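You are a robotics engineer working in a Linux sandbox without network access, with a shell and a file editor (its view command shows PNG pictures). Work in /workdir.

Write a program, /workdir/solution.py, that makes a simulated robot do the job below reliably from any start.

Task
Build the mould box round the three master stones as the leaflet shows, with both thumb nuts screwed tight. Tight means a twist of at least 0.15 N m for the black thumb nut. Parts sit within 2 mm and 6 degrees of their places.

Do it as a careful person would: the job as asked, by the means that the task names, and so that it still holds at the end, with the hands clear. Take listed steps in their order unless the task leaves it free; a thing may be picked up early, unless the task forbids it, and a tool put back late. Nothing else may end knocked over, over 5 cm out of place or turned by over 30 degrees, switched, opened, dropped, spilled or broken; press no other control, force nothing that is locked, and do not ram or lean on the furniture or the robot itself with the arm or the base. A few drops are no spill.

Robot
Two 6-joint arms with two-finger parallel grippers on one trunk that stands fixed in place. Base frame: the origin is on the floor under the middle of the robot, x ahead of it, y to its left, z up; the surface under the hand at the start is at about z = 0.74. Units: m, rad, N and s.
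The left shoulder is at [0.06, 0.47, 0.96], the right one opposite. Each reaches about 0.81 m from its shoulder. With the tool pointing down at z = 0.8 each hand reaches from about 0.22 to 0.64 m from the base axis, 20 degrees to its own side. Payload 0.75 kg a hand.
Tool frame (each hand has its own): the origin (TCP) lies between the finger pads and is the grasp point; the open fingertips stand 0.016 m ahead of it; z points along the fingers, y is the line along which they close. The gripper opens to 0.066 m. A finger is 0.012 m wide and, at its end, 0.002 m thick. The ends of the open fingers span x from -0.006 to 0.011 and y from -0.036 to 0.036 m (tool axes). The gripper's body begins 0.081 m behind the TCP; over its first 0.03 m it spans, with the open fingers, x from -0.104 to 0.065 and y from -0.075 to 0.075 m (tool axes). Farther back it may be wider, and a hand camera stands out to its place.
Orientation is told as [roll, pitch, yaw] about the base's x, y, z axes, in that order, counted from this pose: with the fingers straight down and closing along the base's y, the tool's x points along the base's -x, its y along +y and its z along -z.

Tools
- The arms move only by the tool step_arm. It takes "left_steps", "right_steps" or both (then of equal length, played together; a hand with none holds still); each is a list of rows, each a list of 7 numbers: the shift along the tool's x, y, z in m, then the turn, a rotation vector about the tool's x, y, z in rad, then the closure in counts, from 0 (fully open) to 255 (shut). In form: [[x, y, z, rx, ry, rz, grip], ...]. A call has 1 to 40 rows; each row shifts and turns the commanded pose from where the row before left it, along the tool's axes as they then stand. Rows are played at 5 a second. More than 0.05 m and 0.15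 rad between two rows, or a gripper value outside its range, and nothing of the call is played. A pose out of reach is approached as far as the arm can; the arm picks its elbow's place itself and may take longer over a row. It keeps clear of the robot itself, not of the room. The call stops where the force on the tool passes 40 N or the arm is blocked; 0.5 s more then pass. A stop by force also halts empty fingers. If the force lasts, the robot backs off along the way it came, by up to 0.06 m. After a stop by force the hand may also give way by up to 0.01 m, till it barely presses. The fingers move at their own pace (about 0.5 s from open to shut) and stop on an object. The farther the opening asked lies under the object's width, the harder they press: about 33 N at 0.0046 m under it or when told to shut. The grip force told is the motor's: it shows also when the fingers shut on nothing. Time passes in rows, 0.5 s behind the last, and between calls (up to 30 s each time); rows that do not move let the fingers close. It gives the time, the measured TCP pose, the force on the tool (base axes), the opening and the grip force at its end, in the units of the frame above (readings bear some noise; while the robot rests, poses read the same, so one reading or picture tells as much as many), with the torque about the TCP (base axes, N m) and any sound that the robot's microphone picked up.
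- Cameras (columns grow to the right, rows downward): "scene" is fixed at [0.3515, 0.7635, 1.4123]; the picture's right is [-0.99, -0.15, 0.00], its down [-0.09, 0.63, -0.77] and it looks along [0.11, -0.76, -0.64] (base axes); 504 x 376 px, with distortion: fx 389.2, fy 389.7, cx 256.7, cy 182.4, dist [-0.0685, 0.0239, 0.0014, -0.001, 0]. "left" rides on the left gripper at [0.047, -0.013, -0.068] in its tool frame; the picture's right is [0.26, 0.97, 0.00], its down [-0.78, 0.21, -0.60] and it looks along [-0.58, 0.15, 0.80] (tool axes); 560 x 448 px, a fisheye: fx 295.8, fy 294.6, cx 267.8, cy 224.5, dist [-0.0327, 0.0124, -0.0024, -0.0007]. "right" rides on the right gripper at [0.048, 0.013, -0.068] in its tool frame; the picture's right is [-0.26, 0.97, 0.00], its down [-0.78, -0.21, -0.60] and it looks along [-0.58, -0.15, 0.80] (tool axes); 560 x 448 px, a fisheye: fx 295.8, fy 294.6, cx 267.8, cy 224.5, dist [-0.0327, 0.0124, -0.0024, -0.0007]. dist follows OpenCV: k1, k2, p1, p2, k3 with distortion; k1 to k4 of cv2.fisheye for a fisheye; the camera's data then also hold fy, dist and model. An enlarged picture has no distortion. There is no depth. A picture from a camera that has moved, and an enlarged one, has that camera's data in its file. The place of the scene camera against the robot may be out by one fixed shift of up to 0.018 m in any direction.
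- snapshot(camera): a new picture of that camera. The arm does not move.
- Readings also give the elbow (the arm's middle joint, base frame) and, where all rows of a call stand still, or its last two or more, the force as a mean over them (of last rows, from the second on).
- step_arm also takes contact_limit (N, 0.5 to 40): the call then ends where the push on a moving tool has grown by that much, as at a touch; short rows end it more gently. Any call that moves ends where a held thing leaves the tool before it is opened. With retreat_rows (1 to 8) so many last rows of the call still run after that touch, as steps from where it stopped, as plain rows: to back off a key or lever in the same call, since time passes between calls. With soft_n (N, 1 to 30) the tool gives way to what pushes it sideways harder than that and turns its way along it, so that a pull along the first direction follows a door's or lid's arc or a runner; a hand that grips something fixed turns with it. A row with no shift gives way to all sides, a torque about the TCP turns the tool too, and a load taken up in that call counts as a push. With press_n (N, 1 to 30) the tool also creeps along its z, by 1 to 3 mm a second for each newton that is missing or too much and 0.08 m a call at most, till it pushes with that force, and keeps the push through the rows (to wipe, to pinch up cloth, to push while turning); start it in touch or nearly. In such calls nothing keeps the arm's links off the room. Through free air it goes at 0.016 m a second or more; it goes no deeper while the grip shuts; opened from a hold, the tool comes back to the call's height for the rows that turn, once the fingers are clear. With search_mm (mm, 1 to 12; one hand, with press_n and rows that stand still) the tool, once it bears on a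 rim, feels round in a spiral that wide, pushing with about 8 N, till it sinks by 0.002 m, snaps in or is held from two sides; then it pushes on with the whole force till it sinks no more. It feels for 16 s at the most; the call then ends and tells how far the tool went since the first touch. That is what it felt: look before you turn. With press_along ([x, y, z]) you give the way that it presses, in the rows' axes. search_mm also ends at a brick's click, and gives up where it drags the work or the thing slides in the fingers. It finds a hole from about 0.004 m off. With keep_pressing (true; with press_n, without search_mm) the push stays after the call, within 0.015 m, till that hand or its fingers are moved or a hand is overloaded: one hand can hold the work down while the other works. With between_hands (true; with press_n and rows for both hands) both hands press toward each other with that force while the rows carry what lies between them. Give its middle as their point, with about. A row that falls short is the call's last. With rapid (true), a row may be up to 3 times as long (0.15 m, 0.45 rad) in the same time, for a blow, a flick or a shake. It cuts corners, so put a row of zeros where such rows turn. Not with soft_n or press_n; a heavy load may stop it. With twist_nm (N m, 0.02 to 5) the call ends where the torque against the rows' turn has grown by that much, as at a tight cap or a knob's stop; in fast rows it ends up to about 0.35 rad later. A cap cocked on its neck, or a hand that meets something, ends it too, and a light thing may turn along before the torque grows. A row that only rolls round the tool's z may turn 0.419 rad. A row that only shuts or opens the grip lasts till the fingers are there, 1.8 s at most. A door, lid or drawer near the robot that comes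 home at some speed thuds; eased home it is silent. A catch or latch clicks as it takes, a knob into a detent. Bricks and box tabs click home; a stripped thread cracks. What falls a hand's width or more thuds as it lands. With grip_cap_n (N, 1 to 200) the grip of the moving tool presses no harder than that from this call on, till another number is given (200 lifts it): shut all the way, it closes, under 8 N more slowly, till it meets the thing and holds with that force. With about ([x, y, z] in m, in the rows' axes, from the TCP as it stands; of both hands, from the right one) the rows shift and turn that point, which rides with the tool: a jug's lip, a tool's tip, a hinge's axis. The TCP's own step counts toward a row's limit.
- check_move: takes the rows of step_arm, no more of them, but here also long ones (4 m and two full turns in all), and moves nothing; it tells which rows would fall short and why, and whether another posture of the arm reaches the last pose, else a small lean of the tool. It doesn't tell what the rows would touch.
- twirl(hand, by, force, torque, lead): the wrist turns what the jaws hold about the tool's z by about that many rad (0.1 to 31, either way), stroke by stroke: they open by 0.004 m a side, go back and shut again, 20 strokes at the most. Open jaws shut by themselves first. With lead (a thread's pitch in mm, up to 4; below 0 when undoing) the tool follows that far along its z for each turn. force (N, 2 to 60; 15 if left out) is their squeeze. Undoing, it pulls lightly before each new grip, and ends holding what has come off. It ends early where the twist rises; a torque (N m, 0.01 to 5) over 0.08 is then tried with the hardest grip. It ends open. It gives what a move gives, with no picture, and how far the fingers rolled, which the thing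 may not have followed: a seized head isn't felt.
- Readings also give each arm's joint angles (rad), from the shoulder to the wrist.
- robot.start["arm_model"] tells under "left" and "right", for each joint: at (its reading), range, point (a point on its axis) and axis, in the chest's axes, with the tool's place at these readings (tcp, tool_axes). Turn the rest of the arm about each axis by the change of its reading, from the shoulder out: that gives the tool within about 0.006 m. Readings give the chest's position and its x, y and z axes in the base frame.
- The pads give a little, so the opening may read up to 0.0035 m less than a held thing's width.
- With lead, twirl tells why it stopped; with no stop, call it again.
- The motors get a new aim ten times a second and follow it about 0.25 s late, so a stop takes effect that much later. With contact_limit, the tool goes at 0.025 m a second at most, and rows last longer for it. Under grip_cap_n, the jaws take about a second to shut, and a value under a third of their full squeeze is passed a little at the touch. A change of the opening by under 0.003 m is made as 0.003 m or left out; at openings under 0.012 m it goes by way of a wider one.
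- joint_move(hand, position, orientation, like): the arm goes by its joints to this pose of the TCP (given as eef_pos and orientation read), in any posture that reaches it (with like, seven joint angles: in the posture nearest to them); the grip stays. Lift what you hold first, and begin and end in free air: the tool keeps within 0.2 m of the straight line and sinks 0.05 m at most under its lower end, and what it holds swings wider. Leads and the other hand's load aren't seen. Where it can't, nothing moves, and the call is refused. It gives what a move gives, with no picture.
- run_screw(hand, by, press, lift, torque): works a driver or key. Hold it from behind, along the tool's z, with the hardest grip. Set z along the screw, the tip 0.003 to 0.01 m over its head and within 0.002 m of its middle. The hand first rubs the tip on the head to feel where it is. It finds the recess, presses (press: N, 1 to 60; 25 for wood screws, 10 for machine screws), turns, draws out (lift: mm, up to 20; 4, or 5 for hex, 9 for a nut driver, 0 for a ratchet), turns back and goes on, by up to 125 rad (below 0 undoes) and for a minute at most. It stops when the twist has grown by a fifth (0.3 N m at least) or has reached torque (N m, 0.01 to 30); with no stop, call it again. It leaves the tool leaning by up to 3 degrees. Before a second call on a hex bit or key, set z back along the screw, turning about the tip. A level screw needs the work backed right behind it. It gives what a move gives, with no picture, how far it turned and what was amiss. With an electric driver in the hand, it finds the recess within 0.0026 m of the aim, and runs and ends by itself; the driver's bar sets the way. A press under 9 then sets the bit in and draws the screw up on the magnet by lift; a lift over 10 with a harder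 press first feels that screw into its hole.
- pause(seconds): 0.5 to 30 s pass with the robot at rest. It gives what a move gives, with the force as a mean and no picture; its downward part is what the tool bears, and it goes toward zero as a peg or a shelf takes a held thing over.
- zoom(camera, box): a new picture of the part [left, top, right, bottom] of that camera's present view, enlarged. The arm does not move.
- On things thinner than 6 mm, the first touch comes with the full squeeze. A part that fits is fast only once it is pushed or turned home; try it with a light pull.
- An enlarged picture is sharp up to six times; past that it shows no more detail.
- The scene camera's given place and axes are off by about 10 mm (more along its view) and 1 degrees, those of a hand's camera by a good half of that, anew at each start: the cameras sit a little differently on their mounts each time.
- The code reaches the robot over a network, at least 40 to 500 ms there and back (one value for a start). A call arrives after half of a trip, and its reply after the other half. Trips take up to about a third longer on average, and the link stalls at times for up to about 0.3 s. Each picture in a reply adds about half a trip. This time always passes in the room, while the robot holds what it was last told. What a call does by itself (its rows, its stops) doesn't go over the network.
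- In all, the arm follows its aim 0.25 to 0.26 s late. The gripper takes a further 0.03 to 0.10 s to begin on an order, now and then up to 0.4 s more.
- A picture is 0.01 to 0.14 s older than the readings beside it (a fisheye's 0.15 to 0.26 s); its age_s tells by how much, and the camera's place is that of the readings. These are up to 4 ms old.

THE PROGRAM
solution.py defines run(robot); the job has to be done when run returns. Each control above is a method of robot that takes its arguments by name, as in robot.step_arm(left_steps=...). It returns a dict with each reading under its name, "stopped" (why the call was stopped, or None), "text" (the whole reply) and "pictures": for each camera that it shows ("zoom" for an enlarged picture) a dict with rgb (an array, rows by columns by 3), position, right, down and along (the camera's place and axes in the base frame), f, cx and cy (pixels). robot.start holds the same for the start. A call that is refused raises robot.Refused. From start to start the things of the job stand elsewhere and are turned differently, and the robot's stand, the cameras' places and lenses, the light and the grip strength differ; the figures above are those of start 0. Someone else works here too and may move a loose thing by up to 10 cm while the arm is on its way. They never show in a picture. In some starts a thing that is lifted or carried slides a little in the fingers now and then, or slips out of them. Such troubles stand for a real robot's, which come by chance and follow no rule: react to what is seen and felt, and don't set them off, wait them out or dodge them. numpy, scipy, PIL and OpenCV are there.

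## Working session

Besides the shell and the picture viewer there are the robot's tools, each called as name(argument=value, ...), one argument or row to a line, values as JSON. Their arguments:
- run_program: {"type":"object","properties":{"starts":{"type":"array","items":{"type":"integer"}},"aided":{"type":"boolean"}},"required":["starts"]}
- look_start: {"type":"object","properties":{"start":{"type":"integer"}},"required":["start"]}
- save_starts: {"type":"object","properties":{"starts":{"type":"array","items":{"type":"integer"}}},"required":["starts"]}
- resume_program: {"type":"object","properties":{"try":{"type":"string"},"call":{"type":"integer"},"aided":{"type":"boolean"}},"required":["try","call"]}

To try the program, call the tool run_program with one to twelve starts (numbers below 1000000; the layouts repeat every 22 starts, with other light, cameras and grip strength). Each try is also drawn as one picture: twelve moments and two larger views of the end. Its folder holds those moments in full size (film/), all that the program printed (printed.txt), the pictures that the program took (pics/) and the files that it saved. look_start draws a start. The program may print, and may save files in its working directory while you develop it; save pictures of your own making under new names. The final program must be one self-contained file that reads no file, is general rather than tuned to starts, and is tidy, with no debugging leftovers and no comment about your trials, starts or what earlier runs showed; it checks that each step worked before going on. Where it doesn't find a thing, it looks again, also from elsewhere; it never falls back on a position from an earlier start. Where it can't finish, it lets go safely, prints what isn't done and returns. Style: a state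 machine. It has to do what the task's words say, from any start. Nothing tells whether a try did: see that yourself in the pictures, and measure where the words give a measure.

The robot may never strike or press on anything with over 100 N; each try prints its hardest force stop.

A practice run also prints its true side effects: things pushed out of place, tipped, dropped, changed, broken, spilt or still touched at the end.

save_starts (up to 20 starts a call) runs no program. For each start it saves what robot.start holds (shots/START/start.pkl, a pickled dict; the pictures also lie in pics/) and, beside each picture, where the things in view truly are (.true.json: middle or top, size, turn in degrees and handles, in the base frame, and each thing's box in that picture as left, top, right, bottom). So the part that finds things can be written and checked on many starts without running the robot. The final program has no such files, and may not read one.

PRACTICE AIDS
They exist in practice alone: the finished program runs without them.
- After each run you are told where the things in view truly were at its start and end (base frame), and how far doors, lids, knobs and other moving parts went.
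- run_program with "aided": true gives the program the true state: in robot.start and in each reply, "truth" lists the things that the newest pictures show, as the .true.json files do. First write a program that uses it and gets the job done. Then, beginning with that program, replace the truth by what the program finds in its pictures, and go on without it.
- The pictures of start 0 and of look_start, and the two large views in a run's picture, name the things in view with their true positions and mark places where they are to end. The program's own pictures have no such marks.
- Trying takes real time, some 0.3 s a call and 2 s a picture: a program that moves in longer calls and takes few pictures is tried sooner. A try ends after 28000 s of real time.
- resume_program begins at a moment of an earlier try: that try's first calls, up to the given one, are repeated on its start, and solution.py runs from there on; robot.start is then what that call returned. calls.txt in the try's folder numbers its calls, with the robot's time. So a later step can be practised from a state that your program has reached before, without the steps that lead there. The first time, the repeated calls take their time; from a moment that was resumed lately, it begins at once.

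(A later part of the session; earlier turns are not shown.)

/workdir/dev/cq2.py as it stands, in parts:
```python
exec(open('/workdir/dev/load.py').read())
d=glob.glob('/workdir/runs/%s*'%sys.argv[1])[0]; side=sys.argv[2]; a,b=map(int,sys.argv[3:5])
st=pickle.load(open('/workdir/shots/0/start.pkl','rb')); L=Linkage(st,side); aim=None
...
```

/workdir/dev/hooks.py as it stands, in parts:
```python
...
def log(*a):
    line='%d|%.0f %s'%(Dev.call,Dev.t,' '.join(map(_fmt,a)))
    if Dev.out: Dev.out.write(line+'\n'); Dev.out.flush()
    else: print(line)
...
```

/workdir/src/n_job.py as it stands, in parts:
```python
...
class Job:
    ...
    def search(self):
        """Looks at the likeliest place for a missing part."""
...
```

run_program(
  starts=[0,1,2,3,4,5,6,7,8,9,10,15],
  aided=true,
)

```text
start 0: the program ran to its end; ended at 1833 s after 1118 calls; force stops 0; side effects: none; picture: runs/026_start0/film.png
truly, at the start (base frame, m): oval master stone middle [0.383, -0.349, 0.758], turned -93.0 degrees; orange sprue cone middle [0.37, 0.305, 0.768], turned 78.0 degrees; round master stone middle [0.361, -0.165, 0.758], turned -24.0 degrees; orange sprue cone middle [0.434, 0.355, 0.768], turned -52.0 degrees; small master stone middle [0.37, -0.01, 0.758], turned -32.0 degrees; orange sprue cone middle [0.464, 0.299, 0.768], turned -119.0 degrees; long white wall middle [0.493, 0.214, 0.774], turned 0.0 degrees; long white wall middle [0.493, 0.259, 0.774], turned 0.0 degrees; teal cross wall middle [0.553, -0.196, 0.771], turned 0.0 degrees; teal cross wall middle [0.553, -0.243, 0.771], turned 0.0 degrees; teal cross wall middle [0.553, -0.29, 0.771], turned 0.0 degrees; teal cross wall middle [0.553, -0.337, 0.771], turned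 0.0 degrees; black thumb nut middle [0.619, 0.303, 0.757], turned 88.0 degrees; black thumb nut middle [0.626, 0.415, 0.755], turned -162.0 degrees; mould box base middle [0.513, 0.009, 0.785], turned -90.0 degrees; casting work board middle [0.493, 0.009, 0.754], turned -90.0 degrees
truly, at the end (base frame, m): oval master stone middle [0.512, 0.097, 0.768], turned -88.0 degrees; orange sprue cone middle [0.516, -0.067, 0.782], turned 120.0 degrees; round master stone middle [0.513, 0.015, 0.768], turned 39.0 degrees; orange sprue cone middle [0.513, 0.015, 0.782], turned -131.0 degrees; small master stone middle [0.516, -0.067, 0.768], turned -87.0 degrees; orange sprue cone middle [0.512, 0.097, 0.782], turned -137.0 degrees; long white wall middle [0.569, 0.017, 0.784], turned -88.0 degrees; long white wall middle [0.458, 0.014, 0.784], turned -88.0 degrees; teal cross wall middle [0.515, -0.026, 0.786], turned 2.0 degrees; teal cross wall middle [0.51, 0.139, 0.786], turned 2.0 degrees; teal cross wall middle [0.513, 0.057, 0.786], turned 2.0 degrees; teal cross wall middle [0.517, -0.108, 0.786], turned 2.0 degrees; black thumb nut middle [0.51, 0.15, 0.817], turned 65.0 degrees; black thumb nut middle [0.518, -0.119, 0.817], turned 47.0 degrees
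Setback: the long wall doesn't go in
Setback: the long wall doesn't go in
The mould box is built and both nuts are tight.
calls 1118 t 1833.0 real 2884 seated 14 setbacks 2

start 1: the simulator could not run this start; take another

start 2: the program ran to its end; ended at 5292 s after 3211 calls; force stops 0; side effects: none; picture: runs/026_start2/film.png
truly, at the start (base frame, m): oval master stone middle [0.358, -0.381, 0.758], turned -86.0 degrees; orange sprue cone middle [0.367, 0.271, 0.768], turned -34.0 degrees; round master stone middle [0.294, -0.477, 0.758], turned 14.0 degrees; orange sprue cone middle [0.583, -0.04, 0.768], turned 135.0 degrees; small master stone middle [0.285, -0.179, 0.756], turned -152.0 degrees; orange sprue cone middle [0.309, 0.191, 0.768], turned 84.0 degrees; long white wall middle [0.443, 0.114, 0.774], turned 0.0 degrees; long white wall middle [0.443, 0.159, 0.774], turned 0.0 degrees; teal cross wall middle [0.503, -0.296, 0.771], turned 0.0 degrees; teal cross wall middle [0.503, -0.343, 0.771], turned 0.0 degrees; teal cross wall middle [0.503, -0.39, 0.771], turned 0.0 degrees; teal cross wall middle [0.503, -0.437, 0.771], turned 0.0 degrees; black thumb nut middle [0.41, 0.287, 0.757], turned 100.0 degrees; black thumb nut middle [0.284, 0.073, 0.754], turned -16.0 degrees; casting work board middle [0.443, -0.091, 0.754], turned -90.0 degrees; mould box base middle [0.463, -0.091, 0.785], turned -90.0 degrees
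truly, at the end (base frame, m): oval master stone middle [0.463, -0.007, 0.768], turned -88.0 degrees; orange sprue cone middle [0.464, -0.089, 0.782], turned 7.0 degrees; round master stone middle [0.465, -0.089, 0.768], turned 154.0 degrees; orange sprue cone middle [0.467, -0.171, 0.782], turned 88.0 degrees; orange sprue cone middle [0.463, -0.007, 0.782], turned 137.0 degrees; long white wall middle [0.409, -0.09, 0.784], turned -88.0 degrees; long white wall middle [0.521, -0.086, 0.784], turned -88.0 degrees; teal cross wall middle [0.461, 0.035, 0.786], turned 2.0 degrees; teal cross wall middle [0.468, -0.212, 0.786], turned 2.0 degrees; teal cross wall middle [0.466, -0.13, 0.786], turned 2.0 degrees; teal cross wall middle [0.463, -0.048, 0.786], turned 2.0 degrees; black thumb nut middle [0.461, 0.046, 0.817], turned 112.0 degrees; black thumb nut middle [0.469, -0.223, 0.817], turned 163.0 degrees
The mould box is built and both nuts are tight.
calls 3211 t 5292.0 real 5831 seated 14 setbacks 0

start 3: the program ran to its end; ended at 7210 s after 4478 calls; force stops 0; side effects: none; picture: runs/026_start3/film.png
truly, at the start (base frame, m): oval master stone middle [0.408, -0.281, 0.758], turned -86.0 degrees; orange sprue cone middle [0.338, 0.318, 0.759], turned 66.0 degrees; round master stone middle [0.375, -0.2, 0.758], turned -4.0 degrees; orange sprue cone middle [0.493, 0.313, 0.768], turned -34.0 degrees; small master stone middle [0.353, -0.09, 0.758], turned -175.0 degrees; orange sprue cone middle [0.609, 0.307, 0.768], turned 60.0 degrees; long white wall middle [0.493, 0.214, 0.774], turned 0.0 degrees; long white wall middle [0.493, 0.259, 0.774], turned 0.0 degrees; teal cross wall middle [0.553, -0.196, 0.771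], turned 0.0 degrees; teal cross wall middle [0.553, -0.243, 0.771], turned 0.0 degrees; teal cross wall middle [0.553, -0.29, 0.771], turned 0.0 degrees; teal cross wall middle [0.553, -0.337, 0.771], turned 0.0 degrees; black thumb nut middle [0.474, 0.378, 0.757], turned 174.0 degrees; black thumb nut middle [0.354, 0.164, 0.757], turned 123.0 degrees; mould box base middle [0.513, 0.009, 0.785], turned -90.0 degrees; casting work board middle [0.493, 0.009, 0.754], turned -90.0 degrees
truly, at the end (base frame, m): oval master stone middle [0.523, 0.101, 0.768], turned 92.0 degrees; orange sprue cone middle [0.524, -0.063, 0.782], turned -45.0 degrees; round master stone middle [0.524, 0.019, 0.768], turned -52.0 degrees; orange sprue cone middle [0.523, 0.101, 0.782], turned -24.0 degrees; small master stone middle [0.524, -0.063, 0.768], turned 92.0 degrees; orange sprue cone middle [0.524, 0.019, 0.782], turned 2.0 degrees; long white wall middle [0.579, 0.02, 0.784], turned -89.0 degrees; long white wall middle [0.467, 0.019, 0.784], turned -90.0 degrees; teal cross wall middle [0.522, 0.143, 0.786], turned 0.0 degrees; teal cross wall middle [0.524, -0.104, 0.787], turned 1.0 degrees; teal cross wall middle [0.523, -0.021, 0.786], turned 0.0 degrees; teal cross wall middle [0.523, 0.061, 0.786], turned 1.0 degrees; black thumb nut middle [0.522, 0.154, 0.817], turned 132.0 degrees; black thumb nut middle [0.524, -0.115, 0.817], turned 43.0 degrees
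Setback: the cross wall doesn't go in
Setback: the cross wall doesn't go in
Setback: the cross wall doesn't go in
Setback: the cross wall doesn't go in
The mould box is built and both nuts are tight.
calls 4478 t 7210.5 real 8124 seated 14 setbacks 4

start 4: the program ran to its end; ended at 2378 s after 1179 calls; force stops 0; side effects: none; picture: runs/026_start4/film.png
truly, at the start (base frame, m): oval master stone middle [0.49, -0.388, 0.758], turned -89.0 degrees; orange sprue cone middle [0.581, 0.096, 0.768], turned 63.0 degrees; round master stone middle [0.337, -0.215, 0.758], turned 164.0 degrees; orange sprue cone middle [0.486, 0.303, 0.768], turned -4.0 degrees; small master stone middle [0.29, 0.109, 0.758], turned -86.0 degrees; orange sprue cone middle [0.331, 0.366, 0.768], turned 65.0 degrees; long white wall middle [0.443, 0.214, 0.774], turned 0.0 degrees; long white wall middle [0.443, 0.259, 0.774], turned 0.0 degrees; teal cross wall middle [0.503, -0.196, 0.771], turned 0.0 degrees; teal cross wall middle [0.503, -0.243, 0.771], turned 0.0 degrees; teal cross wall middle [0.503, -0.29, 0.771], turned 0.0 degrees; teal cross wall middle [0.503, -0.337, 0.771], turned 0.0 degrees; black thumb nut middle [0.579, 0.382, 0.757], turned 52.0 degrees; black thumb nut middle [0.431, 0.404, 0.757], turned -155.0 degrees; mould box base middle [0.463, 0.009, 0.785], turned -90.0 degrees; casting work board middle [0.443, 0.009, 0.754], turned -90.0 degrees
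truly, at the end (base frame, m): oval master stone middle [0.446, 0.097, 0.768], turned 94.0 degrees; orange sprue cone middle [0.457, -0.066, 0.782], turned 25.0 degrees; round master stone middle [0.452, 0.016, 0.768], turned -123.0 degrees; orange sprue cone middle [0.452, 0.016, 0.782], turned 9.0 degrees; small master stone middle [0.457, -0.066, 0.768], turned 94.0 degrees; orange sprue cone middle [0.446, 0.097, 0.782], turned 28.0 degrees; long white wall middle [0.507, 0.02, 0.784], turned -86.0 degrees; long white wall middle [0.395, 0.013, 0.784], turned -86.0 degrees; teal cross wall middle [0.449, 0.057, 0.786], turned 4.0 degrees; teal cross wall middle [0.454, -0.025, 0.786], turned 4.0 degrees; teal cross wall middle [0.459, -0.106, 0.786], turned 4.0 degrees; teal cross wall middle [0.444, 0.139, 0.786], turned 4.0 degrees; black thumb nut middle [0.443, 0.15, 0.817], turned -10.0 degrees; black thumb nut middle [0.46, -0.119, 0.817], turned 40.0 degrees
Setback: the long wall doesn't go in
Setback: the cross wall doesn't go in
Setback: the right arm can't reach there
The mould box is built and both nuts are tight.
calls 1179 t 2378.0 real 4532 seated 14 setbacks 3

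start 5: the program ran to its end; ended at 918 s after 602 calls; force stops 0; side effects: mould cross2 is still touched; picture: runs/026_start5/film.png
truly, at the start (base frame, m): oval master stone middle [0.368, -0.108, 0.758], turned 63.0 degrees; orange sprue cone middle [0.622, 0.181, 0.768], turned -107.0 degrees; round master stone middle [0.42, -0.314, 0.758], turned 151.0 degrees; orange sprue cone middle [0.383, 0.124, 0.768], turned 114.0 degrees; small master stone middle [0.52, -0.382, 0.758], turned -106.0 degrees; orange sprue cone middle [0.452, 0.399, 0.768], turned -170.0 degrees; long white wall middle [0.493, 0.214, 0.774], turned 0.0 degrees; long white wall middle [0.493, 0.259, 0.774], turned 0.0 degrees; teal cross wall middle [0.553, -0.196, 0.771], turned 0.0 degrees; teal cross wall middle [0.553, -0.243, 0.771], turned 0.0 degrees; teal cross wall middle [0.553, -0.29, 0.771], turned 0.0 degrees; teal cross wall middle [0.553, -0.337, 0.771], turned 0.0 degrees; black thumb nut middle [0.45, 0.302, 0.757], turned 97.0 degrees; black thumb nut middle [0.635, 0.298, 0.757], turned -5.0 degrees; casting work board middle [0.493, 0.009, 0.754], turned -90.0 degrees; mould box base middle [0.513, 0.009, 0.785], turned -90.0 degrees
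truly, at the end (base frame, m): oval master stone middle [0.511, 0.09, 0.768], turned 91.0 degrees; orange sprue cone middle [0.51, 0.008, 0.782], turned 175.0 degrees; round master stone middle [0.51, 0.008, 0.768], turned 119.0 degrees; orange sprue cone middle [0.511, -0.073, 0.782], turned 135.0 degrees; small master stone middle [0.511, -0.073, 0.768], turned -91.0 degrees; orange sprue cone middle [0.511, 0.09, 0.782], turned 130.0 degrees; long white wall middle [0.566, 0.009, 0.784], turned -90.0 degrees; long white wall middle [0.454, 0.009, 0.784], turned -90.0 degrees; teal cross wall middle [0.497, -0.062, 0.812], turned -1.0 degrees; teal cross wall middle [0.511, -0.033, 0.787], turned 0.0 degrees; teal cross wall middle [0.501, -0.014, 0.825], turned 0.0 degrees; teal cross wall middle [0.553, -0.337, 0.771], turned 0.0 degrees; black thumb nut middle [0.45, 0.302, 0.757], turned 97.0 degrees; black thumb nut middle [0.635, 0.298, 0.757], turned -5.0 degrees; mould box base middle [0.51, 0.008, 0.785], turned -90.0 degrees; casting work board middle [0.493, 0.009, 0.754], turned -90.0 degrees
Setback: the left arm was stopped
Setback: the cross wall doesn't go in
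Setback: the cross wall doesn't go in
Setback: the right arm can't reach there
Setback: the right arm can't reach there
Setback: the right arm was stopped
Setback: the right arm can't reach there
Setback: the right arm can't reach there
Setback: the right arm can't reach there
Setback: the right arm can't reach there
Setback: the right arm can't reach there
Setback: the right arm can't reach there
Setback: the right arm can't reach there
Setback: the right arm can't reach there
Setback: the right arm can't reach there
Setback: the right arm can't reach there
Setback: the right arm can't reach there
Setback: the right arm can't reach there
Setback: the right arm can't reach there
Setback: the right arm can't reach there
Setback: the right arm can't reach there
Setback: the right arm can't reach there
Setback: the right arm can't reach there
Setback: the right arm can't reach there
Setback: the right arm can't reach there
Not done: the cross wall 1 is not in place; the cross wall 2 is not in place; the cross wall 3 is not in place; the cross wall 4 is not in place; the left thumb nut is not in place; the right thumb nut is not in place
calls 602 t 917.5 real 1340 seated 8 setbacks 25

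start 6: the program ran to its end; ended at 3102 s after 1907 calls; force stops 0; side effects: none; picture: runs/026_start6/film.png
truly, at the start (base frame, m): oval master stone middle [0.59, -0.435, 0.758], turned -92.0 degrees; orange sprue cone middle [0.439, 0.105, 0.768], turned 151.0 degrees; round master stone middle [0.453, -0.401, 0.758], turned -91.0 degrees; orange sprue cone middle [0.543, 0.254, 0.768], turned -107.0 degrees; small master stone middle [0.389, -0.079, 0.757], turned 67.0 degrees; orange sprue cone middle [0.619, 0.332, 0.757], turned 178.0 degrees; long white wall middle [0.543, 0.164, 0.774], turned 0.0 degrees; long white wall middle [0.543, 0.209, 0.774], turned 0.0 degrees; teal cross wall middle [0.603, -0.246, 0.771], turned 0.0 degrees; teal cross wall middle [0.603, -0.293, 0.771], turned 0.0 degrees; teal cross wall middle [0.603, -0.34, 0.771], turned 0.0 degrees; teal cross wall middle [0.603, -0.387, 0.771], turned 0.0 degrees; black thumb nut middle [0.406, 0.041, 0.757], turned -10.0 degrees; black thumb nut middle [0.702, 0.308, 0.754], turned 101.0 degrees; mould box base middle [0.563, -0.041, 0.785], turned -90.0 degrees; casting work board middle [0.543, -0.041, 0.754], turned -90.0 degrees
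truly, at the end (base frame, m): oval master stone middle [0.536, 0.05, 0.768], turned 88.0 degrees; orange sprue cone middle [0.529, -0.114, 0.782], turned 99.0 degrees; round master stone middle [0.533, -0.032, 0.768], turned -1.0 degrees; orange sprue cone middle [0.536, 0.05, 0.782], turned -70.0 degrees; small master stone middle [0.529, -0.114, 0.768], turned -94.0 degrees; orange sprue cone middle [0.532, -0.032, 0.782], turned 16.0 degrees; long white wall middle [0.477, -0.03, 0.784], turned -93.0 degrees; long white wall middle [0.589, -0.035, 0.784], turned -93.0 degrees; teal cross wall middle [0.535, 0.008, 0.786], turned -3.0 degrees; teal cross wall middle [0.538, 0.09, 0.786], turned -3.0 degrees; teal cross wall middle [0.531, -0.073, 0.786], turned -3.0 degrees; teal cross wall middle [0.527, -0.155, 0.786], turned -2.0 degrees; black thumb nut middle [0.527, -0.166, 0.817], turned -82.0 degrees; black thumb nut middle [0.539, 0.102, 0.817], turned 97.0 degrees
The mould box is built and both nuts are tight.
calls 1907 t 3102.3 real 3641 seated 14 setbacks 0

start 7: the program did not end by itself; ended at 29780 s after 17044 calls; force stops 0; side effects: none; picture: runs/026_start7/film.png
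truly, at the start (base frame, m): oval master stone middle [0.326, -0.295, 0.758], turned -108.0 degrees; orange sprue cone middle [0.59, 0.416, 0.759], turned -52.0 degrees; round master stone middle [0.504, -0.395, 0.757], turned 73.0 degrees; orange sprue cone middle [0.457, 0.417, 0.759], turned -82.0 degrees; small master stone middle [0.3, -0.066, 0.758], turned 134.0 degrees; orange sprue cone middle [0.535, 0.317, 0.768], turned -38.0 degrees; long white wall middle [0.443, 0.214, 0.774], turned 0.0 degrees; long white wall middle [0.443, 0.259, 0.774], turned 0.0 degrees; teal cross wall middle [0.503, -0.196, 0.771], turned 0.0 degrees; teal cross wall middle [0.503, -0.243, 0.771], turned 0.0 degrees; teal cross wall middle [0.503, -0.29, 0.771], turned 0.0 degrees; teal cross wall middle [0.503, -0.337, 0.771], turned 0.0 degrees; black thumb nut middle [0.288, 0.069, 0.755], turned 62.0 degrees; black thumb nut middle [0.354, 0.062, 0.757], turned 94.0 degrees; mould box base middle [0.463, 0.009, 0.785], turned -90.0 degrees; casting work board middle [0.443, 0.009, 0.754], turned -90.0 degrees
truly, at the end (base frame, m): oval master stone middle [0.467, 0.104, 0.768], turned 90.0 degrees; orange sprue cone middle [0.468, 0.021, 0.782], turned -81.0 degrees; round master stone middle [0.468, 0.021, 0.768], turned -165.0 degrees; orange sprue cone middle [0.468, 0.104, 0.782], turned -92.0 degrees; small master stone middle [0.469, -0.061, 0.768], turned -89.0 degrees; orange sprue cone middle [0.469, -0.061, 0.782], turned -48.0 degrees; long white wall middle [0.524, 0.021, 0.784], turned -90.0 degrees; long white wall middle [0.412, 0.021, 0.784], turned -90.0 degrees; teal cross wall middle [0.503, -0.196, 0.771], turned 0.0 degrees; teal cross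 wall middle [0.467, 0.062, 0.786], turned 0.0 degrees; teal cross wall middle [0.467, 0.144, 0.786], turned 0.0 degrees; teal cross wall middle [0.468, -0.102, 0.786], turned 0.0 degrees; black thumb nut middle [0.287, 0.069, 0.754], turned 60.0 degrees; black thumb nut middle [0.354, 0.062, 0.757], turned 94.0 degrees; mould box leaflet middle [0.736, -0.056, 0.873], turned -94.0 degrees; mould box base middle [0.468, 0.021, 0.785], turned -90.0 degrees
Setback: the right arm was stopped
Setback: the cross wall doesn't go in
Setback: the cross wall doesn't go in
Setback: the cross wall doesn't go in
Setback: the cross wall doesn't go in

start 8: the program ran to its end; ended at 8893 s after 5044 calls; force stops 0; side effects: none; picture: runs/026_start8/film.png
truly, at the start (base frame, m): oval master stone middle [0.374, -0.316, 0.758], turned -137.0 degrees; orange sprue cone middle [0.351, 0.301, 0.756], turned -89.0 degrees; round master stone middle [0.349, -0.168, 0.758], turned -144.0 degrees; orange sprue cone middle [0.465, 0.281, 0.768], turned 165.0 degrees; small master stone middle [0.484, -0.497, 0.756], turned 94.0 degrees; orange sprue cone middle [0.475, 0.201, 0.768], turned -99.0 degrees; long white wall middle [0.493, 0.114, 0.774], turned 0.0 degrees; long white wall middle [0.493, 0.159, 0.774], turned 0.0 degrees; teal cross wall middle [0.553, -0.296, 0.771], turned 0.0 degrees; teal cross wall middle [0.553, -0.343, 0.771], turned 0.0 degrees; teal cross wall middle [0.553, -0.39, 0.771], turned 0.0 degrees; teal cross wall middle [0.553, -0.437, 0.771], turned 0.0 degrees; black thumb nut middle [0.64, 0.282, 0.757], turned 43.0 degrees; black thumb nut middle [0.398, 0.056, 0.757], turned -49.0 degrees; mould box base middle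 [0.513, -0.091, 0.785], turned -90.0 degrees; casting work board middle [0.493, -0.091, 0.754], turned -90.0 degrees
truly, at the end (base frame, m): oval master stone middle [0.497, -0.008, 0.768], turned -93.0 degrees; orange sprue cone middle [0.493, -0.091, 0.782], turned -155.0 degrees; round master stone middle [0.493, -0.091, 0.768], turned -110.0 degrees; orange sprue cone middle [0.497, -0.008, 0.782], turned 81.0 degrees; small master stone middle [0.489, -0.173, 0.768], turned 87.0 degrees; orange sprue cone middle [0.489, -0.173, 0.782], turned -34.0 degrees; long white wall middle [0.437, -0.088, 0.784], turned -93.0 degrees; long white wall middle [0.549, -0.094, 0.784], turned -93.0 degrees; teal cross wall middle [0.499, 0.032, 0.786], turned -3.0 degrees; teal cross wall middle [0.495, -0.05, 0.786], turned -3.0 degrees; teal cross wall middle [0.486, -0.214, 0.786], turned -3.0 degrees; teal cross wall middle [0.49, -0.132, 0.786], turned -3.0 degrees; black thumb nut middle [0.499, 0.044, 0.817], turned -35.0 degrees; black thumb nut middle [0.486, -0.225, 0.817], turned -80.0 degrees
The mould box is built and both nuts are tight.
calls 5044 t 8892.9 real 8561 seated 14 setbacks 0

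start 9: the program ran to its end; ended at 2948 s after 1490 calls; force stops 0; side effects: none; picture: runs/026_start9/film.png
truly, at the start (base frame, m): oval master stone middle [0.369, -0.323, 0.758], turned 132.0 degrees; orange sprue cone middle [0.427, 0.379, 0.748], turned -9.0 degrees; round master stone middle [0.361, -0.418, 0.758], turned 177.0 degrees; orange sprue cone middle [0.371, 0.014, 0.768], turned 166.0 degrees; small master stone middle [0.345, -0.185, 0.758], turned 95.0 degrees; orange sprue cone middle [0.542, 0.26, 0.768], turned 66.0 degrees; long white wall middle [0.493, 0.164, 0.774], turned 0.0 degrees; long white wall middle [0.493, 0.209, 0.774], turned 0.0 degrees; teal cross wall middle [0.553, -0.246, 0.771], turned 0.0 degrees; teal cross wall middle [0.553, -0.293, 0.771], turned 0.0 degrees; teal cross wall middle [0.553, -0.34, 0.771], turned 0.0 degrees; teal cross wall middle [0.553, -0.387, 0.771], turned 0.0 degrees; black thumb nut middle [0.391, 0.292, 0.757], turned 162.0 degrees; black thumb nut middle [0.638, 0.072, 0.757], turned 70.0 degrees; casting work board middle [0.493, -0.041, 0.754], turned -90.0 degrees; mould box base middle [0.513, -0.041, 0.785], turned -90.0 degrees
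truly, at the end (base frame, m): oval master stone middle [0.512, 0.05, 0.768], turned -84.0 degrees; orange sprue cone middle [0.518, -0.032, 0.782], turned -172.0 degrees; round master stone middle [0.518, -0.032, 0.768], turned -71.0 degrees; orange sprue cone middle [0.525, -0.114, 0.782], turned 148.0 degrees; orange sprue cone middle [0.512, 0.05, 0.782], turned 31.0 degrees; long white wall middle [0.463, -0.037, 0.784], turned -85.0 degrees; long white wall middle [0.574, -0.027, 0.784], turned -85.0 degrees; teal cross wall middle [0.515, 0.009, 0.786], turned 5.0 degrees; teal cross wall middle [0.509, 0.09, 0.786], turned 5.0 degrees; teal cross wall middle [0.521, -0.073, 0.786], turned 5.0 degrees; teal cross wall middle [0.528, -0.155, 0.787], turned 5.0 degrees; black thumb nut middle [0.508, 0.102, 0.817], turned 41.0 degrees; black thumb nut middle [0.529, -0.166, 0.817], turned -74.0 degrees
The mould box is built and both nuts are tight.
calls 1490 t 2948.3 real 3644 seated 14 setbacks 0

start 10: the simulator could not run this start; take another

start 15: the program ran to its end; ended at 2587 s after 1573 calls; force stops 0; side effects: none; picture: runs/026_start15/film.png
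truly, at the start (base frame, m): oval master stone middle [0.49, -0.402, 0.756], turned 65.0 degrees; orange sprue cone middle [0.614, 0.17, 0.748], turned 51.0 degrees; round master stone middle [0.327, -0.379, 0.758], turned -23.0 degrees; orange sprue cone middle [0.433, 0.3, 0.768], turned -20.0 degrees; small master stone middle [0.323, -0.088, 0.758], turned -174.0 degrees; orange sprue cone middle [0.372, 0.292, 0.768], turned -51.0 degrees; long white wall middle [0.443, 0.214, 0.774], turned 0.0 degrees; long white wall middle [0.443, 0.259, 0.774], turned 0.0 degrees; teal cross wall middle [0.503, -0.196, 0.771], turned 0.0 degrees; teal cross wall middle [0.503, -0.243, 0.771], turned 0.0 degrees; teal cross wall middle [0.503, -0.29, 0.771], turned 0.0 degrees; teal cross wall middle [0.503, -0.337, 0.771], turned 0.0 degrees; black thumb nut middle [0.496, 0.414, 0.755], turned 109.0 degrees; black thumb nut middle [0.302, 0.39, 0.757], turned 10.0 degrees; casting work board middle [0.443, 0.009, 0.754], turned -90.0 degrees; mould box base middle [0.463, 0.009, 0.785], turned -90.0 degrees
truly, at the end (base frame, m): oval master stone middle [0.467, 0.078, 0.768], turned -96.0 degrees; orange sprue cone middle [0.447, -0.085, 0.782], turned 92.0 degrees; round master stone middle [0.457, -0.003, 0.768], turned 82.0 degrees; orange sprue cone middle [0.467, 0.078, 0.782], turned -47.0 degrees; small master stone middle [0.447, -0.085, 0.768], turned 83.0 degrees; orange sprue cone middle [0.457, -0.003, 0.782], turned -17.0 degrees; long white wall middle [0.512, -0.01, 0.784], turned -97.0 degrees; long white wall middle [0.401, 0.004, 0.784], turned -97.0 degrees; teal cross wall middle [0.462, 0.038, 0.786], turned -7.0 degrees; teal cross wall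 middle [0.471, 0.119, 0.786], turned -7.0 degrees; teal cross wall middle [0.442, -0.125, 0.786], turned -7.0 degrees; teal cross wall middle [0.452, -0.044, 0.786], turned -7.0 degrees; black thumb nut middle [0.441, -0.137, 0.817], turned -78.0 degrees; black thumb nut middle [0.473, 0.13, 0.817], turned -40.0 degrees
The mould box is built and both nuts are tight.
calls 1573 t 2586.9 real 3290 seated 14 setbacks 0
```

```bash
cd /workdir; for r in runs/026_*; do echo "$r $(grep -c '== search' $r/log.txt) searches; $(grep -c '== grasp' $r/log.txt) grasps; $(grep -c ' INSERT' $r/log.txt) inserts; $(grep -c '== try_nut' $r/log.txt) strokes; $(grep -c 'NO WAY' $r/log.txt) noway"; done; du -sh runs; df -h /workdir | tail -1
```

```text
runs/026_start0 0 searches; 19 grasps; 80 inserts; 30 strokes; 0 noway
runs/026_start1 3340 searches; 13 grasps; 34 inserts; 0 strokes; 0 noway
runs/026_start10 2847 searches; 10 grasps; 32 inserts; 0 strokes; 0 noway
runs/026_start15 130 searches; 19 grasps; 62 inserts; 30 strokes; 0 noway
runs/026_start2 471 searches; 16 grasps; 57 inserts; 35 strokes; 0 noway
runs/026_start3 592 searches; 19 grasps; 91 inserts; 31 strokes; 0 noway
runs/026_start4 2 searches; 18 grasps; 72 inserts; 42 strokes; 0 noway
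runs/026_start5 1 searches; 14 grasps; 49 inserts; 0 strokes; 0 noway
runs/026_start6 220 searches; 17 grasps; 53 inserts; 34 strokes; 0 noway
runs/026_start7 3220 searches; 16 grasps; 77 inserts; 0 strokes; 1 noway
runs/026_start8 801 searches; 16 grasps; 53 inserts; 36 strokes; 0 noway
runs/026_start9 124 searches; 18 grasps; 58 inserts; 32 strokes; 0 noway
13G	runs
/dev/vda        252G   15G   68G  18% /
```

```bash
cd /workdir; cat > dev/S.py <<'EOF'
import sys,glob,re
# S.py RUN : one line per leg / episode
for d in sorted(glob.glob('/workdir/runs/%s*'%sys.argv[1])):
    out=[]; n=0; ins=0; st=0
    for l in open(d+'/log.txt'):
        m=re.match(r'(\d+)\|(\d+) (.*)',l)
        if not m: out.append(l.strip()[:100]); continue
        c,t,s=m.groups()
        if s.startswith('== search'):
            if not n: c0=c
            n+=1; continue
        if s.startswith('== ') and not s.startswith('== choose') and n: out.append('[search x%d @%s]'%(n,c0)); n=0
        if s.startswith('leg'):
            w=s.split(); out.append('%s:%s%s'%(c,w[1][0],w[2][:3])+('_' if ' to None' in s else '>'))
        if s.startswith('INSERT'):
            k=int(s.split()[1])
            if out[-1].isdigit() and k: out[-1]=str(k)
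            else: out.append(str(k))
        if s.startswith('VERIFY'):
            v=[float(x) for x in re.search(r'\[(.*?)\]',s).group(1).split()]
            if v[0]>=2.5 or v[2]>=2.5: out.append('BAD%s'%v)
        if s.startswith(('SETBACK','NO WAY','STOPPED','SYNC','NUT','stroke','== draw','BUDGET')): out.append('{%s@%s}'%(s.replace('SETBACK the ','').replace('stopped in row','row')[:46 if not s.startswith('stroke') else 14],c))
    if n: out.append('[search x%d @%s]'%(n,c0))
    print(d.split('/')[-1],'t',t,' '.join(out[:int(sys.argv[2]) if len(sys.argv)>2 else 110]),'\n')
EOF
python dev/S.py 026 95
```

```text
026_start0 t 1825 37:rova_ 56:rsma> 1 82:lova> 1 111:rrou> 1 139:lcon> 2 172:lcon> 3 209:lcon> 2 238:llon> 7 {long wall doesn't go in@324} 7 {long wall doesn't go in@407} 422:llon> 3 471:llon> 1 498:rcro> 4 543:lcro> 5 595:rcro> 4 BAD[1.4, -1.3, 2.8] 640:lcro> BAD[1.9, -0.0, 2.8] 4 689:rcro> 4 736:rcro> 4 BAD[2.2, -1.0, 2.8] 774:rcro> BAD[2.1, -0.5, 3.6] 4 816:lthu> 2 848:lthu> 2 {stroke left <2@876} {NUT 13 2 True [0.7 -0.0 -5.1 -0.0 0.0 -40.0]@991} {stroke right <@991} {NUT 13 2 True [0.5 0.2 -3.3 -0.0 -0.3 -60.7]@1116} 

026_start1 t 32367 [search x1 @37] 40:rova_ {STOPPED row 9 (right hand): the held thing lef@51} right joints allow a turn about the tool's z of: [4.014, -1.92] chest position: [0.0002, -0.0, 0.9598] chest axes: [[1.0, 0.0, 0.0], [0.0, 1.0, 0.0], [0.0, 0.0, 1.0]] stopped in row 9 (right hand): the held thing left the tool; the commanded pose is now the measured  {right arm was stopped@52} [search x1 @57] 60:rova_ 76:lova> 1 103:rsma> 1 130:rrou> 1 156:lcon> 2 187:lcon> 2 217:lcon> 2 243:llon> 1 271:llon> 1 296:rcro> [search x1 @301] 304:rcro> [search x3 @307] 316:rcro> [search x2 @319] 325:rcro> [search x1 @328] 331:rcro> [search x1 @334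] 337:rcro> [search x1 @340] 343:rcro> [search x1 @346] 349:rcro> [search x1 @352] 355:rcro> [search x1 @358] 361:rcro> [search x3 @364] 373:rcro> [search x2 @376] 382:rcro> [search x1 @385] 388:rcro> [search x2 @391] 397:rcro> [search x1 @400] 403:rcro> [search x1 @406] 409:rcro> [search x3 @412] 421:rcro> [search x1 @424] 427:rcro> [search x1 @430] 433:rcro> [search x2 @436] 442:rcro> [search x1 @445] 448:rcro> [search x2 @451] 457:rcro> [search x1 @460] 463:rcro> [search x4 @466] 478:rcro> [search x2 @481] 487:rcro> [search x2 @490] 496:rcro> [search x2 @499] 505:rcro> [search x1 @508] 511:rcro> [search x1 @514] 517:rcro> [search x3 @520] 529:rcro> [search x1 @532] 535:rcro> [search x1 @538] 541:rcro> [search x1 @544] 547:rcro> [search x1 @550] 553:rcro> [search x1 @556] 559:rcro> 

026_start10 t 34760 [search x57 @37] 220:rsma> 1 247:rova_ 264:lova> 1 292:rrou> 298:rrou> 1 324:lcon_ 342:lcon> 2 373:rcon> 2 404:lcon> 2 438:llon> 7 {long wall doesn't go in@521} 4 564:llon> 3 614:rcro> [search x1 @619] 622:rcro> [search x2 @625] 631:rcro> [search x2 @634] 640:rcro> [search x2 @643] 649:rcro> [search x1 @652] 655:rcro> [search x1 @658] 661:rcro> [search x5 @664] 681:rcro> [search x1 @686] 690:rcro> [search x4 @694] 706:rcro> [search x1 @709] 712:rcro> [search x1 @715] 718:rcro> [search x1 @721] 724:rcro> [search x1 @727] 730:rcro> [search x1 @733] 736:rcro> [search x1 @739] 742:rcro> [search x1 @745] 748:rcro> [search x2 @751] 757:rcro> [search x1 @760] 763:rcro> [search x1 @766] 769:rcro> [search x1 @772] 775:rcro> [search x1 @778] 781:rcro> [search x1 @784] 787:rcro> [search x1 @790] 793:rcro> [search x1 @796] 799:rcro> [search x1 @802] 805:rcro> [search x1 @808] 811:rcro> [search x1 @814] 817:rcro> [search x1 @820] 823:rcro> [search x2 @826] 832:rcro> [search x2 @835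] 841:rcro> [search x1 @844] 847:rcro> [search x1 @850] 853:rcro> [search x2 @856] 862:rcro> [search x1 @865] 868:rcro> [search x1 @871] 874:rcro> [search x1 @877] 880:rcro> 

026_start15 t 2580 [search x27 @37] 140:rova_ 158:lova> 1 188:rsma> 1 217:rrou> 1 242:lcon_ 261:rcon> 2 295:lcon> 2 329:lcon> 2 359:llon> 1 388:llon> 1 416:rcro> [search x1 @421] 424:rcro> [search x1 @427] 430:rcro> [search x1 @433] 436:rcro> 4 BAD[1.5, -1.4, 2.5] 473:rcro> [search x1 @476] 479:rcro> 4 519:lcro> 4 564:rcro> [search x1 @569] 572:rcro> [search x1 @575] 578:rcro> [search x1 @581] 584:rcro> [search x1 @587] 590:rcro> [search x3 @593] 602:rcro> [search x1 @605] 608:rcro> [search x1 @611] 614:rcro> [search x1 @617] 620:rcro> [search x3 @623] 632:rcro> [search x1 @635] 638:rcro> [search x1 @641] 644:rcro> [search x1 @647] 650:rcro> [search x2 @653] 659:rcro> [search x1 @662] 665:rcro> [search x4 @668] 680:rcro> [search x1 @683] 686:rcro> [search x1 @689] 692:rcro> [search x1 @695] 698:rcro> [search x1 @701] 704:rcro> [search x1 @707] 710:rcro> [search x1 @713] 716:rcro> [search x1 @719] 722:rcro> [search x1 @725] 728:rcro> [search x1 @731] 734:rcro> [search x3 @737] 746:rcro> [search x2 @749] 755:rcro> [search x1 @758] 761:rcro> [search x1 @764] 767:rcro> [search x3 @770] 779:rcro> [search x1 @782] 785:rcro> 

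026_start2 t 5284 37:rova> 1 64:rsma> 1 91:rrou> 1 115:lcon> 2 147:rcon> 2 181:lcon> 2 215:llon> 1 242:rlon> 1 271:llon> 1 300:rcro> [search x3 @305] 314:rcro> [search x3 @317] 326:rcro> [search x2 @329] 335:rcro> [search x4 @338] 350:rcro> [search x1 @353] 356:rcro> 4 BAD[1.1, -1.6, 3.6] 396:lcro> BAD[2.3, -2.9, 3.6] 4 439:rcro> [search x1 @444] 447:rcro> [search x2 @450] 456:rcro> [search x1 @459] 462:rcro> [search x1 @465] 468:rcro> [search x1 @471] 474:rcro> [search x2 @477] 483:rcro> [search x1 @486] 489:rcro> [search x1 @492] 495:rcro> [search x1 @498] 501:rcro> [search x3 @504] 513:rcro> [search x1 @516] 519:rcro> [search x1 @522] 525:rcro> [search x1 @528] 531:rcro> [search x1 @534] 537:rcro> [search x1 @540] 543:rcro> [search x2 @546] 552:rcro> [search x1 @555] 558:rcro> [search x3 @561] 570:rcro> [search x1 @573] 576:rcro> [search x1 @579] 582:rcro> [search x1 @585] 588:rcro> [search x3 @591] 600:rcro> [search x1 @603] 606:rcro> [search x1 @609] 612:rcro> [search x2 @615] 621:rcro> [search x1 @624] 627:rcro> [search x2 @630] 636:rcro> [search x1 @639] 642:rcro> [search x1 @645] 648:rcro> [search x1 @651] 654:rcro> 

026_start3 t 7203 37:rova_ 53:lova> 1 82:rsma> 1 108:rrou> 2 143:lcon> 2 174:lcon> 2 202:lcon> 2 234:llon> 3 276:llon> 1 301:rcro> [search x1 @306] 309:rcro> [search x1 @312] 315:rcro> [search x1 @318] 321:rcro> [search x1 @324] 327:rcro> [search x1 @330] 333:rcro> [search x3 @336] 345:rcro> [search x1 @348] 351:rcro> [search x1 @354] 357:rcro> [search x1 @360] 363:rcro> [search x1 @366] 369:rcro> [search x1 @372] 375:rcro> [search x1 @378] 381:rcro> [search x1 @384] 387:rcro> [search x1 @390] 393:rcro> [search x1 @396] 399:rcro> [search x1 @402] 405:rcro> [search x1 @408] 411:rcro> [search x1 @414] 417:rcro> [search x1 @420] 423:rcro> [search x1 @426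] 429:rcro> [search x1 @432] 435:rcro> [search x1 @438] 441:rcro> [search x1 @444] 447:rcro> [search x1 @450] 453:rcro> [search x1 @456] 459:rcro> [search x1 @462] 465:rcro> [search x1 @468] 471:rcro> [search x1 @474] 477:rcro> [search x1 @480] 483:rcro> [search x1 @486] 489:rcro> [search x1 @492] 495:rcro> [search x1 @498] 501:rcro> [search x1 @504] 507:rcro> [search x1 @510] 513:rcro> [search x1 @516] 519:rcro> [search x1 @522] 525:rcro> [search x1 @528] 531:rcro> [search x1 @534] 537:rcro> [search x3 @540] 

026_start4 t 2370 37:rova_ 54:lsma_ 72:rsma> 2 111:lova> 1 141:rrou> 2 175:lcon> 2 210:lcon> 2 241:lcon> 2 273:llon> 7 {long wall doesn't go in@360} 1 378:llon> 1 405:rcro> 5 460:rcro> 4 506:lcro> 4 551:rcro> 5 603:rcro> 7 {cross wall doesn't go in@677} 1 {right arm can't reach there@690} 706:rcro> [search x2 @709] 717:rcro> 4 763:lthu> 2 796:lthu> 2 {stroke right <@829} {NUT 15 2 True [-0.6 -0.9 -5.8 0.3 -0.1 -59.6]@975} {stroke left <2@975} {NUT 21 0 True [0.9 -0.6 -6.6 -0.6 -0.1 -40.2]@1156} {stroke left <2@1156} {NUT 0 2 True [0.7 0.1 -6.2 -0.3 0.2 -40.3]@1177} 

026_start5 t 918 37:rsma_ 53:rsma> 1 77:lova> {STOPPED row 8 (left hand): the held thing left@91} left joints allow a turn about the tool's z of: [4.363, -1.745] chest position: [0.0001, -0.0002, 0.9598] chest axes: [[1.0, 0.0, 0.0], [0.0, 1.0, 0.0], [0.0, 0.0, 1.0]] stopped in row 8 (left hand): the held thing left the tool; the commanded pose is now the measured o {left arm was stopped@92} 97:lova> 1 124:rrou> 1 152:lcon> 2 184:rcon> 2 214:lcon> 2 248:llon> 2 287:llon> 1 315:rcro> 5 BAD[1.2, -1.4, 2.7] 369:rcro> 7 {cross wall doesn't go in@442} 7 {cross wall doesn't go in@498} {right arm can't reach there@498} {right arm can't reach there@498} {STOPPED row 1 (right hand): the force on the t@499} chest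 position: [0.0001, -0.0002, 0.9598] chest axes: [[1.0, 0.0, 0.0], [0.0, 1.0, 0.0], [0.0, 0.0, 1.0]] stopped in row 1 (right hand): the force on the tool changed by as much as was asked; the commanded  505:lcro> [search x1 @510] 513:rcro> {STOPPED row 6 (right hand): the held thing lef@524} right joints allow a turn about the tool's z of: [2.443, -3.665] chest position: [0.0001, -0.0002, 0.9598] chest axes: [[1.0, 0.0, 0.0], [0.0, 1.0, 0.0], [0.0, 0.0, 1.0]] stopped in row 6 (right hand): the held thing left the tool; the commanded pose is now the measured  {right arm was stopped@525} 530:rcro> 6 {right arm can't reach there@585} {right arm can't reach there@585} {right arm can't reach there@585} {right arm can't reach there@585} {STOPPED row 1 (right hand): the force on the t@586} chest position: [0.0001, -0.0002, 0.9598] chest axes: [[1.0, 0.0, 0.0], [0.0, 1.0, 0.0], [0.0, 0.0, 1.0]] stopped in row 1 (right hand): the force on the tool changed by as much as was asked; the commanded  {right arm can't reach there@588} {right arm can't reach there@589} {right arm can't reach there@590} {right arm can't reach there@591} {right arm can't reach there@592} {right arm can't reach there@593} {right arm can't reach there@594} {right arm can't reach there@595} {right arm can't reach there@596} {right arm can't reach there@597} {right arm can't reach there@598} {right arm can't reach there@599} {right arm can't reach there@600} {right arm can't reach there@601} {right arm can't reach there@602} 

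026_start6 t 3095 37:rova_ 53:lova> 1 80:rsma> 86:rsma> 1 110:rrou> 1 {== draw_base real 223@135} 146:lcon> 2 179:rcon> 2 212:lcon> 2 244:llon> 1 271:rlon> 1 298:llon> 1 328:rcro> 3 368:lcro> 6 414:rcro> 4 463:rcro> [search x1 @466] 469:rcro> [search x1 @472] 475:rcro> [search x1 @478] 481:rcro> [search x1 @484] 487:rcro> [search x1 @490] 493:rcro> [search x1 @496] 499:rcro> [search x8 @502] 526:rcro> [search x1 @529] 532:rcro> [search x1 @535] 538:rcro> [search x1 @541] 544:rcro> [search x3 @547] 558:rcro> [search x1 @563] 566:rcro> [search x1 @569] 572:rcro> [search x1 @575] 578:rcro> [search x1 @581] 584:rcro> [search x1 @587] 590:rcro> [search x3 @593] 604:rcro> [search x2 @609] 615:rcro> [search x1 @618] 621:rcro> [search x1 @624] 627:rcro> [search x2 @630] 636:rcro> [search x1 @639] 642:rcro> [search x1 @645] 648:rcro> [search x1 @651] 654:rcro> [search x3 @657] 666:rcro> [search x1 @669] 672:rcro> [search x1 @675] 678:rcro> [search x5 @681] 696:rcro> [search x1 @699] 702:rcro> [search x1 @705] 708:rcro> [search x1 @711] 714:rcro> [search x1 @717] 720:rcro> [search x1 @723] 726:rcro> [search x1 @729] 

026_start7 t 29778 37:rova_ 53:lova> 1 82:rsma> 1 110:rrou> 1 135:lcon> 2 170:lcon> 2 202:lcon> 2 228:llon> 1 256:llon> 1 283:rcro> [search x1 @288] 291:rcro> [search x1 @294] 297:rcro> [search x1 @300] 303:rcro> [search x3 @306] 315:rcro> [search x1 @318] 321:rcro> [search x1 @324] 327:rcro> [search x1 @330] 333:rcro> [search x1 @336] 339:rcro> [search x1 @342] 345:rcro> [search x1 @348] 351:rcro> [search x1 @354] 357:rcro> [search x1 @360] 363:rcro> [search x3 @366] 375:rcro> [search x1 @378] 381:rcro> [search x1 @384] 387:rcro> [search x1 @390] 393:rcro> [search x1 @396] 399:rcro> [search x1 @402] 405:rcro> {STOPPED row 7 (right hand): the held thing lef@413} right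 joints allow a turn about the tool's z of: [2.269, -3.84] chest position: [0.0, 0.0, 0.9601] chest axes: [[1.0, 0.0, 0.0], [0.0, 1.0, 0.0], [0.0, 0.0, 1.0]] stopped in row 7 (right hand): the held thing left the tool; the commanded pose is now the measured  {right arm was stopped@414} 419:rcro> [search x1 @422] 425:rcro> [search x1 @428] 431:rcro> [search x1 @434] 437:rcro> [search x1 @440] 443:rcro> [search x1 @446] 449:rcro> [search x1 @452] 455:rcro> [search x1 @458] 461:rcro> [search x1 @464] 467:rcro> [search x1 @470] 473:rcro> [search x1 @476] 479:rcro> [search x1 @482] 485:rcro> [search x1 @488] 491:rcro> [search x1 @494] 497:rcro> [search x1 @500] 503:rcro> [search x1 @506] 509:rcro> [search x1 @512] 515:rcro> [search x1 @518] 521:rcro> 

026_start8 t 8884 [search x1 @37] 42:rsma> 1 71:rova> 3 115:rrou> 1 139:lcon_ 157:lcon> 5 216:lcon> 2 245:rcon> 2 277:llon> 1 307:rlon> 1 335:llon> 1 363:rcro> [search x5 @368] 383:rcro> [search x2 @386] 392:rcro> [search x1 @395] 398:rcro> [search x2 @401] 407:rcro> [search x1 @410] 413:rcro> [search x2 @416] 422:rcro> [search x2 @425] 431:rcro> 4 477:rcro> [search x1 @480] 483:rcro> [search x1 @486] 489:rcro> [search x1 @492] 495:rcro> [search x1 @498] 501:rcro> [search x1 @504] 507:rcro> [search x1 @510] 513:rcro> [search x1 @516] 519:rcro> [search x1 @522] 525:rcro> [search x1 @528] 531:rcro> [search x1 @534] 537:rcro> [search x2 @540] 546:rcro> [search x2 @549] 555:rcro> [search x2 @558] 564:rcro> [search x1 @567] 570:rcro> [search x1 @573] 576:rcro> [search x1 @579] 582:rcro> [search x1 @585] 588:rcro> [search x2 @591] 597:rcro> [search x3 @600] 609:rcro> [search x1 @612] 615:rcro> [search x1 @618] 621:rcro> [search x1 @624] 627:rcro> [search x2 @630] 636:rcro> [search x2 @639] 645:rcro> [search x1 @648] 651:rcro> [search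 x1 @654] 657:rcro> [search x1 @660] 663:rcro> [search x1 @666] 669:rcro> [search x1 @672] 675:rcro> 

026_start9 t 2939 37:rova_ 53:lova> 1 81:rsma> 1 107:rrou> 1 133:lcon> 2 165:lcon> 2 192:rcon> 3 233:lthu_ 252:llon> 1 279:rlon> 3 325:llon> 1 354:rcro> [search x3 @359] 368:rcro> 4 414:lcro> 6 473:rcro> [search x1 @478] 481:rcro> [search x3 @484] 493:rcro> [search x1 @496] 499:rcro> [search x2 @502] 508:rcro> [search x1 @511] 514:rcro> [search x4 @517] 529:rcro> [search x1 @532] 535:rcro> [search x1 @538] 541:rcro> [search x2 @544] 550:rcro> [search x1 @553] 556:rcro> [search x1 @559] 562:rcro> [search x3 @565] 574:rcro> [search x1 @577] 580:rcro> [search x2 @583] 589:rcro> [search x1 @592] 595:rcro> [search x1 @598] 601:rcro> [search x1 @604] 607:rcro> [search x4 @610] 622:rcro> [search x3 @625] 634:rcro> [search x2 @637] 643:rcro> [search x1 @646] 649:rcro> [search x1 @652] 655:rcro> [search x1 @658] 661:rcro> [search x1 @664] 667:rcro> [search x1 @670] 673:rcro> [search x2 @676] 682:rcro> [search x1 @685] 688:rcro> [search x3 @691] 700:rcro> [search x5 @703] 718:rcro> [search x2 @721] 727:rcro> [search x3 @730] 739:rcro> [search x2 @742] 748:rcro> [search x3 @751] 760:rcro> [search x1 @763] 766:rcro> 
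```

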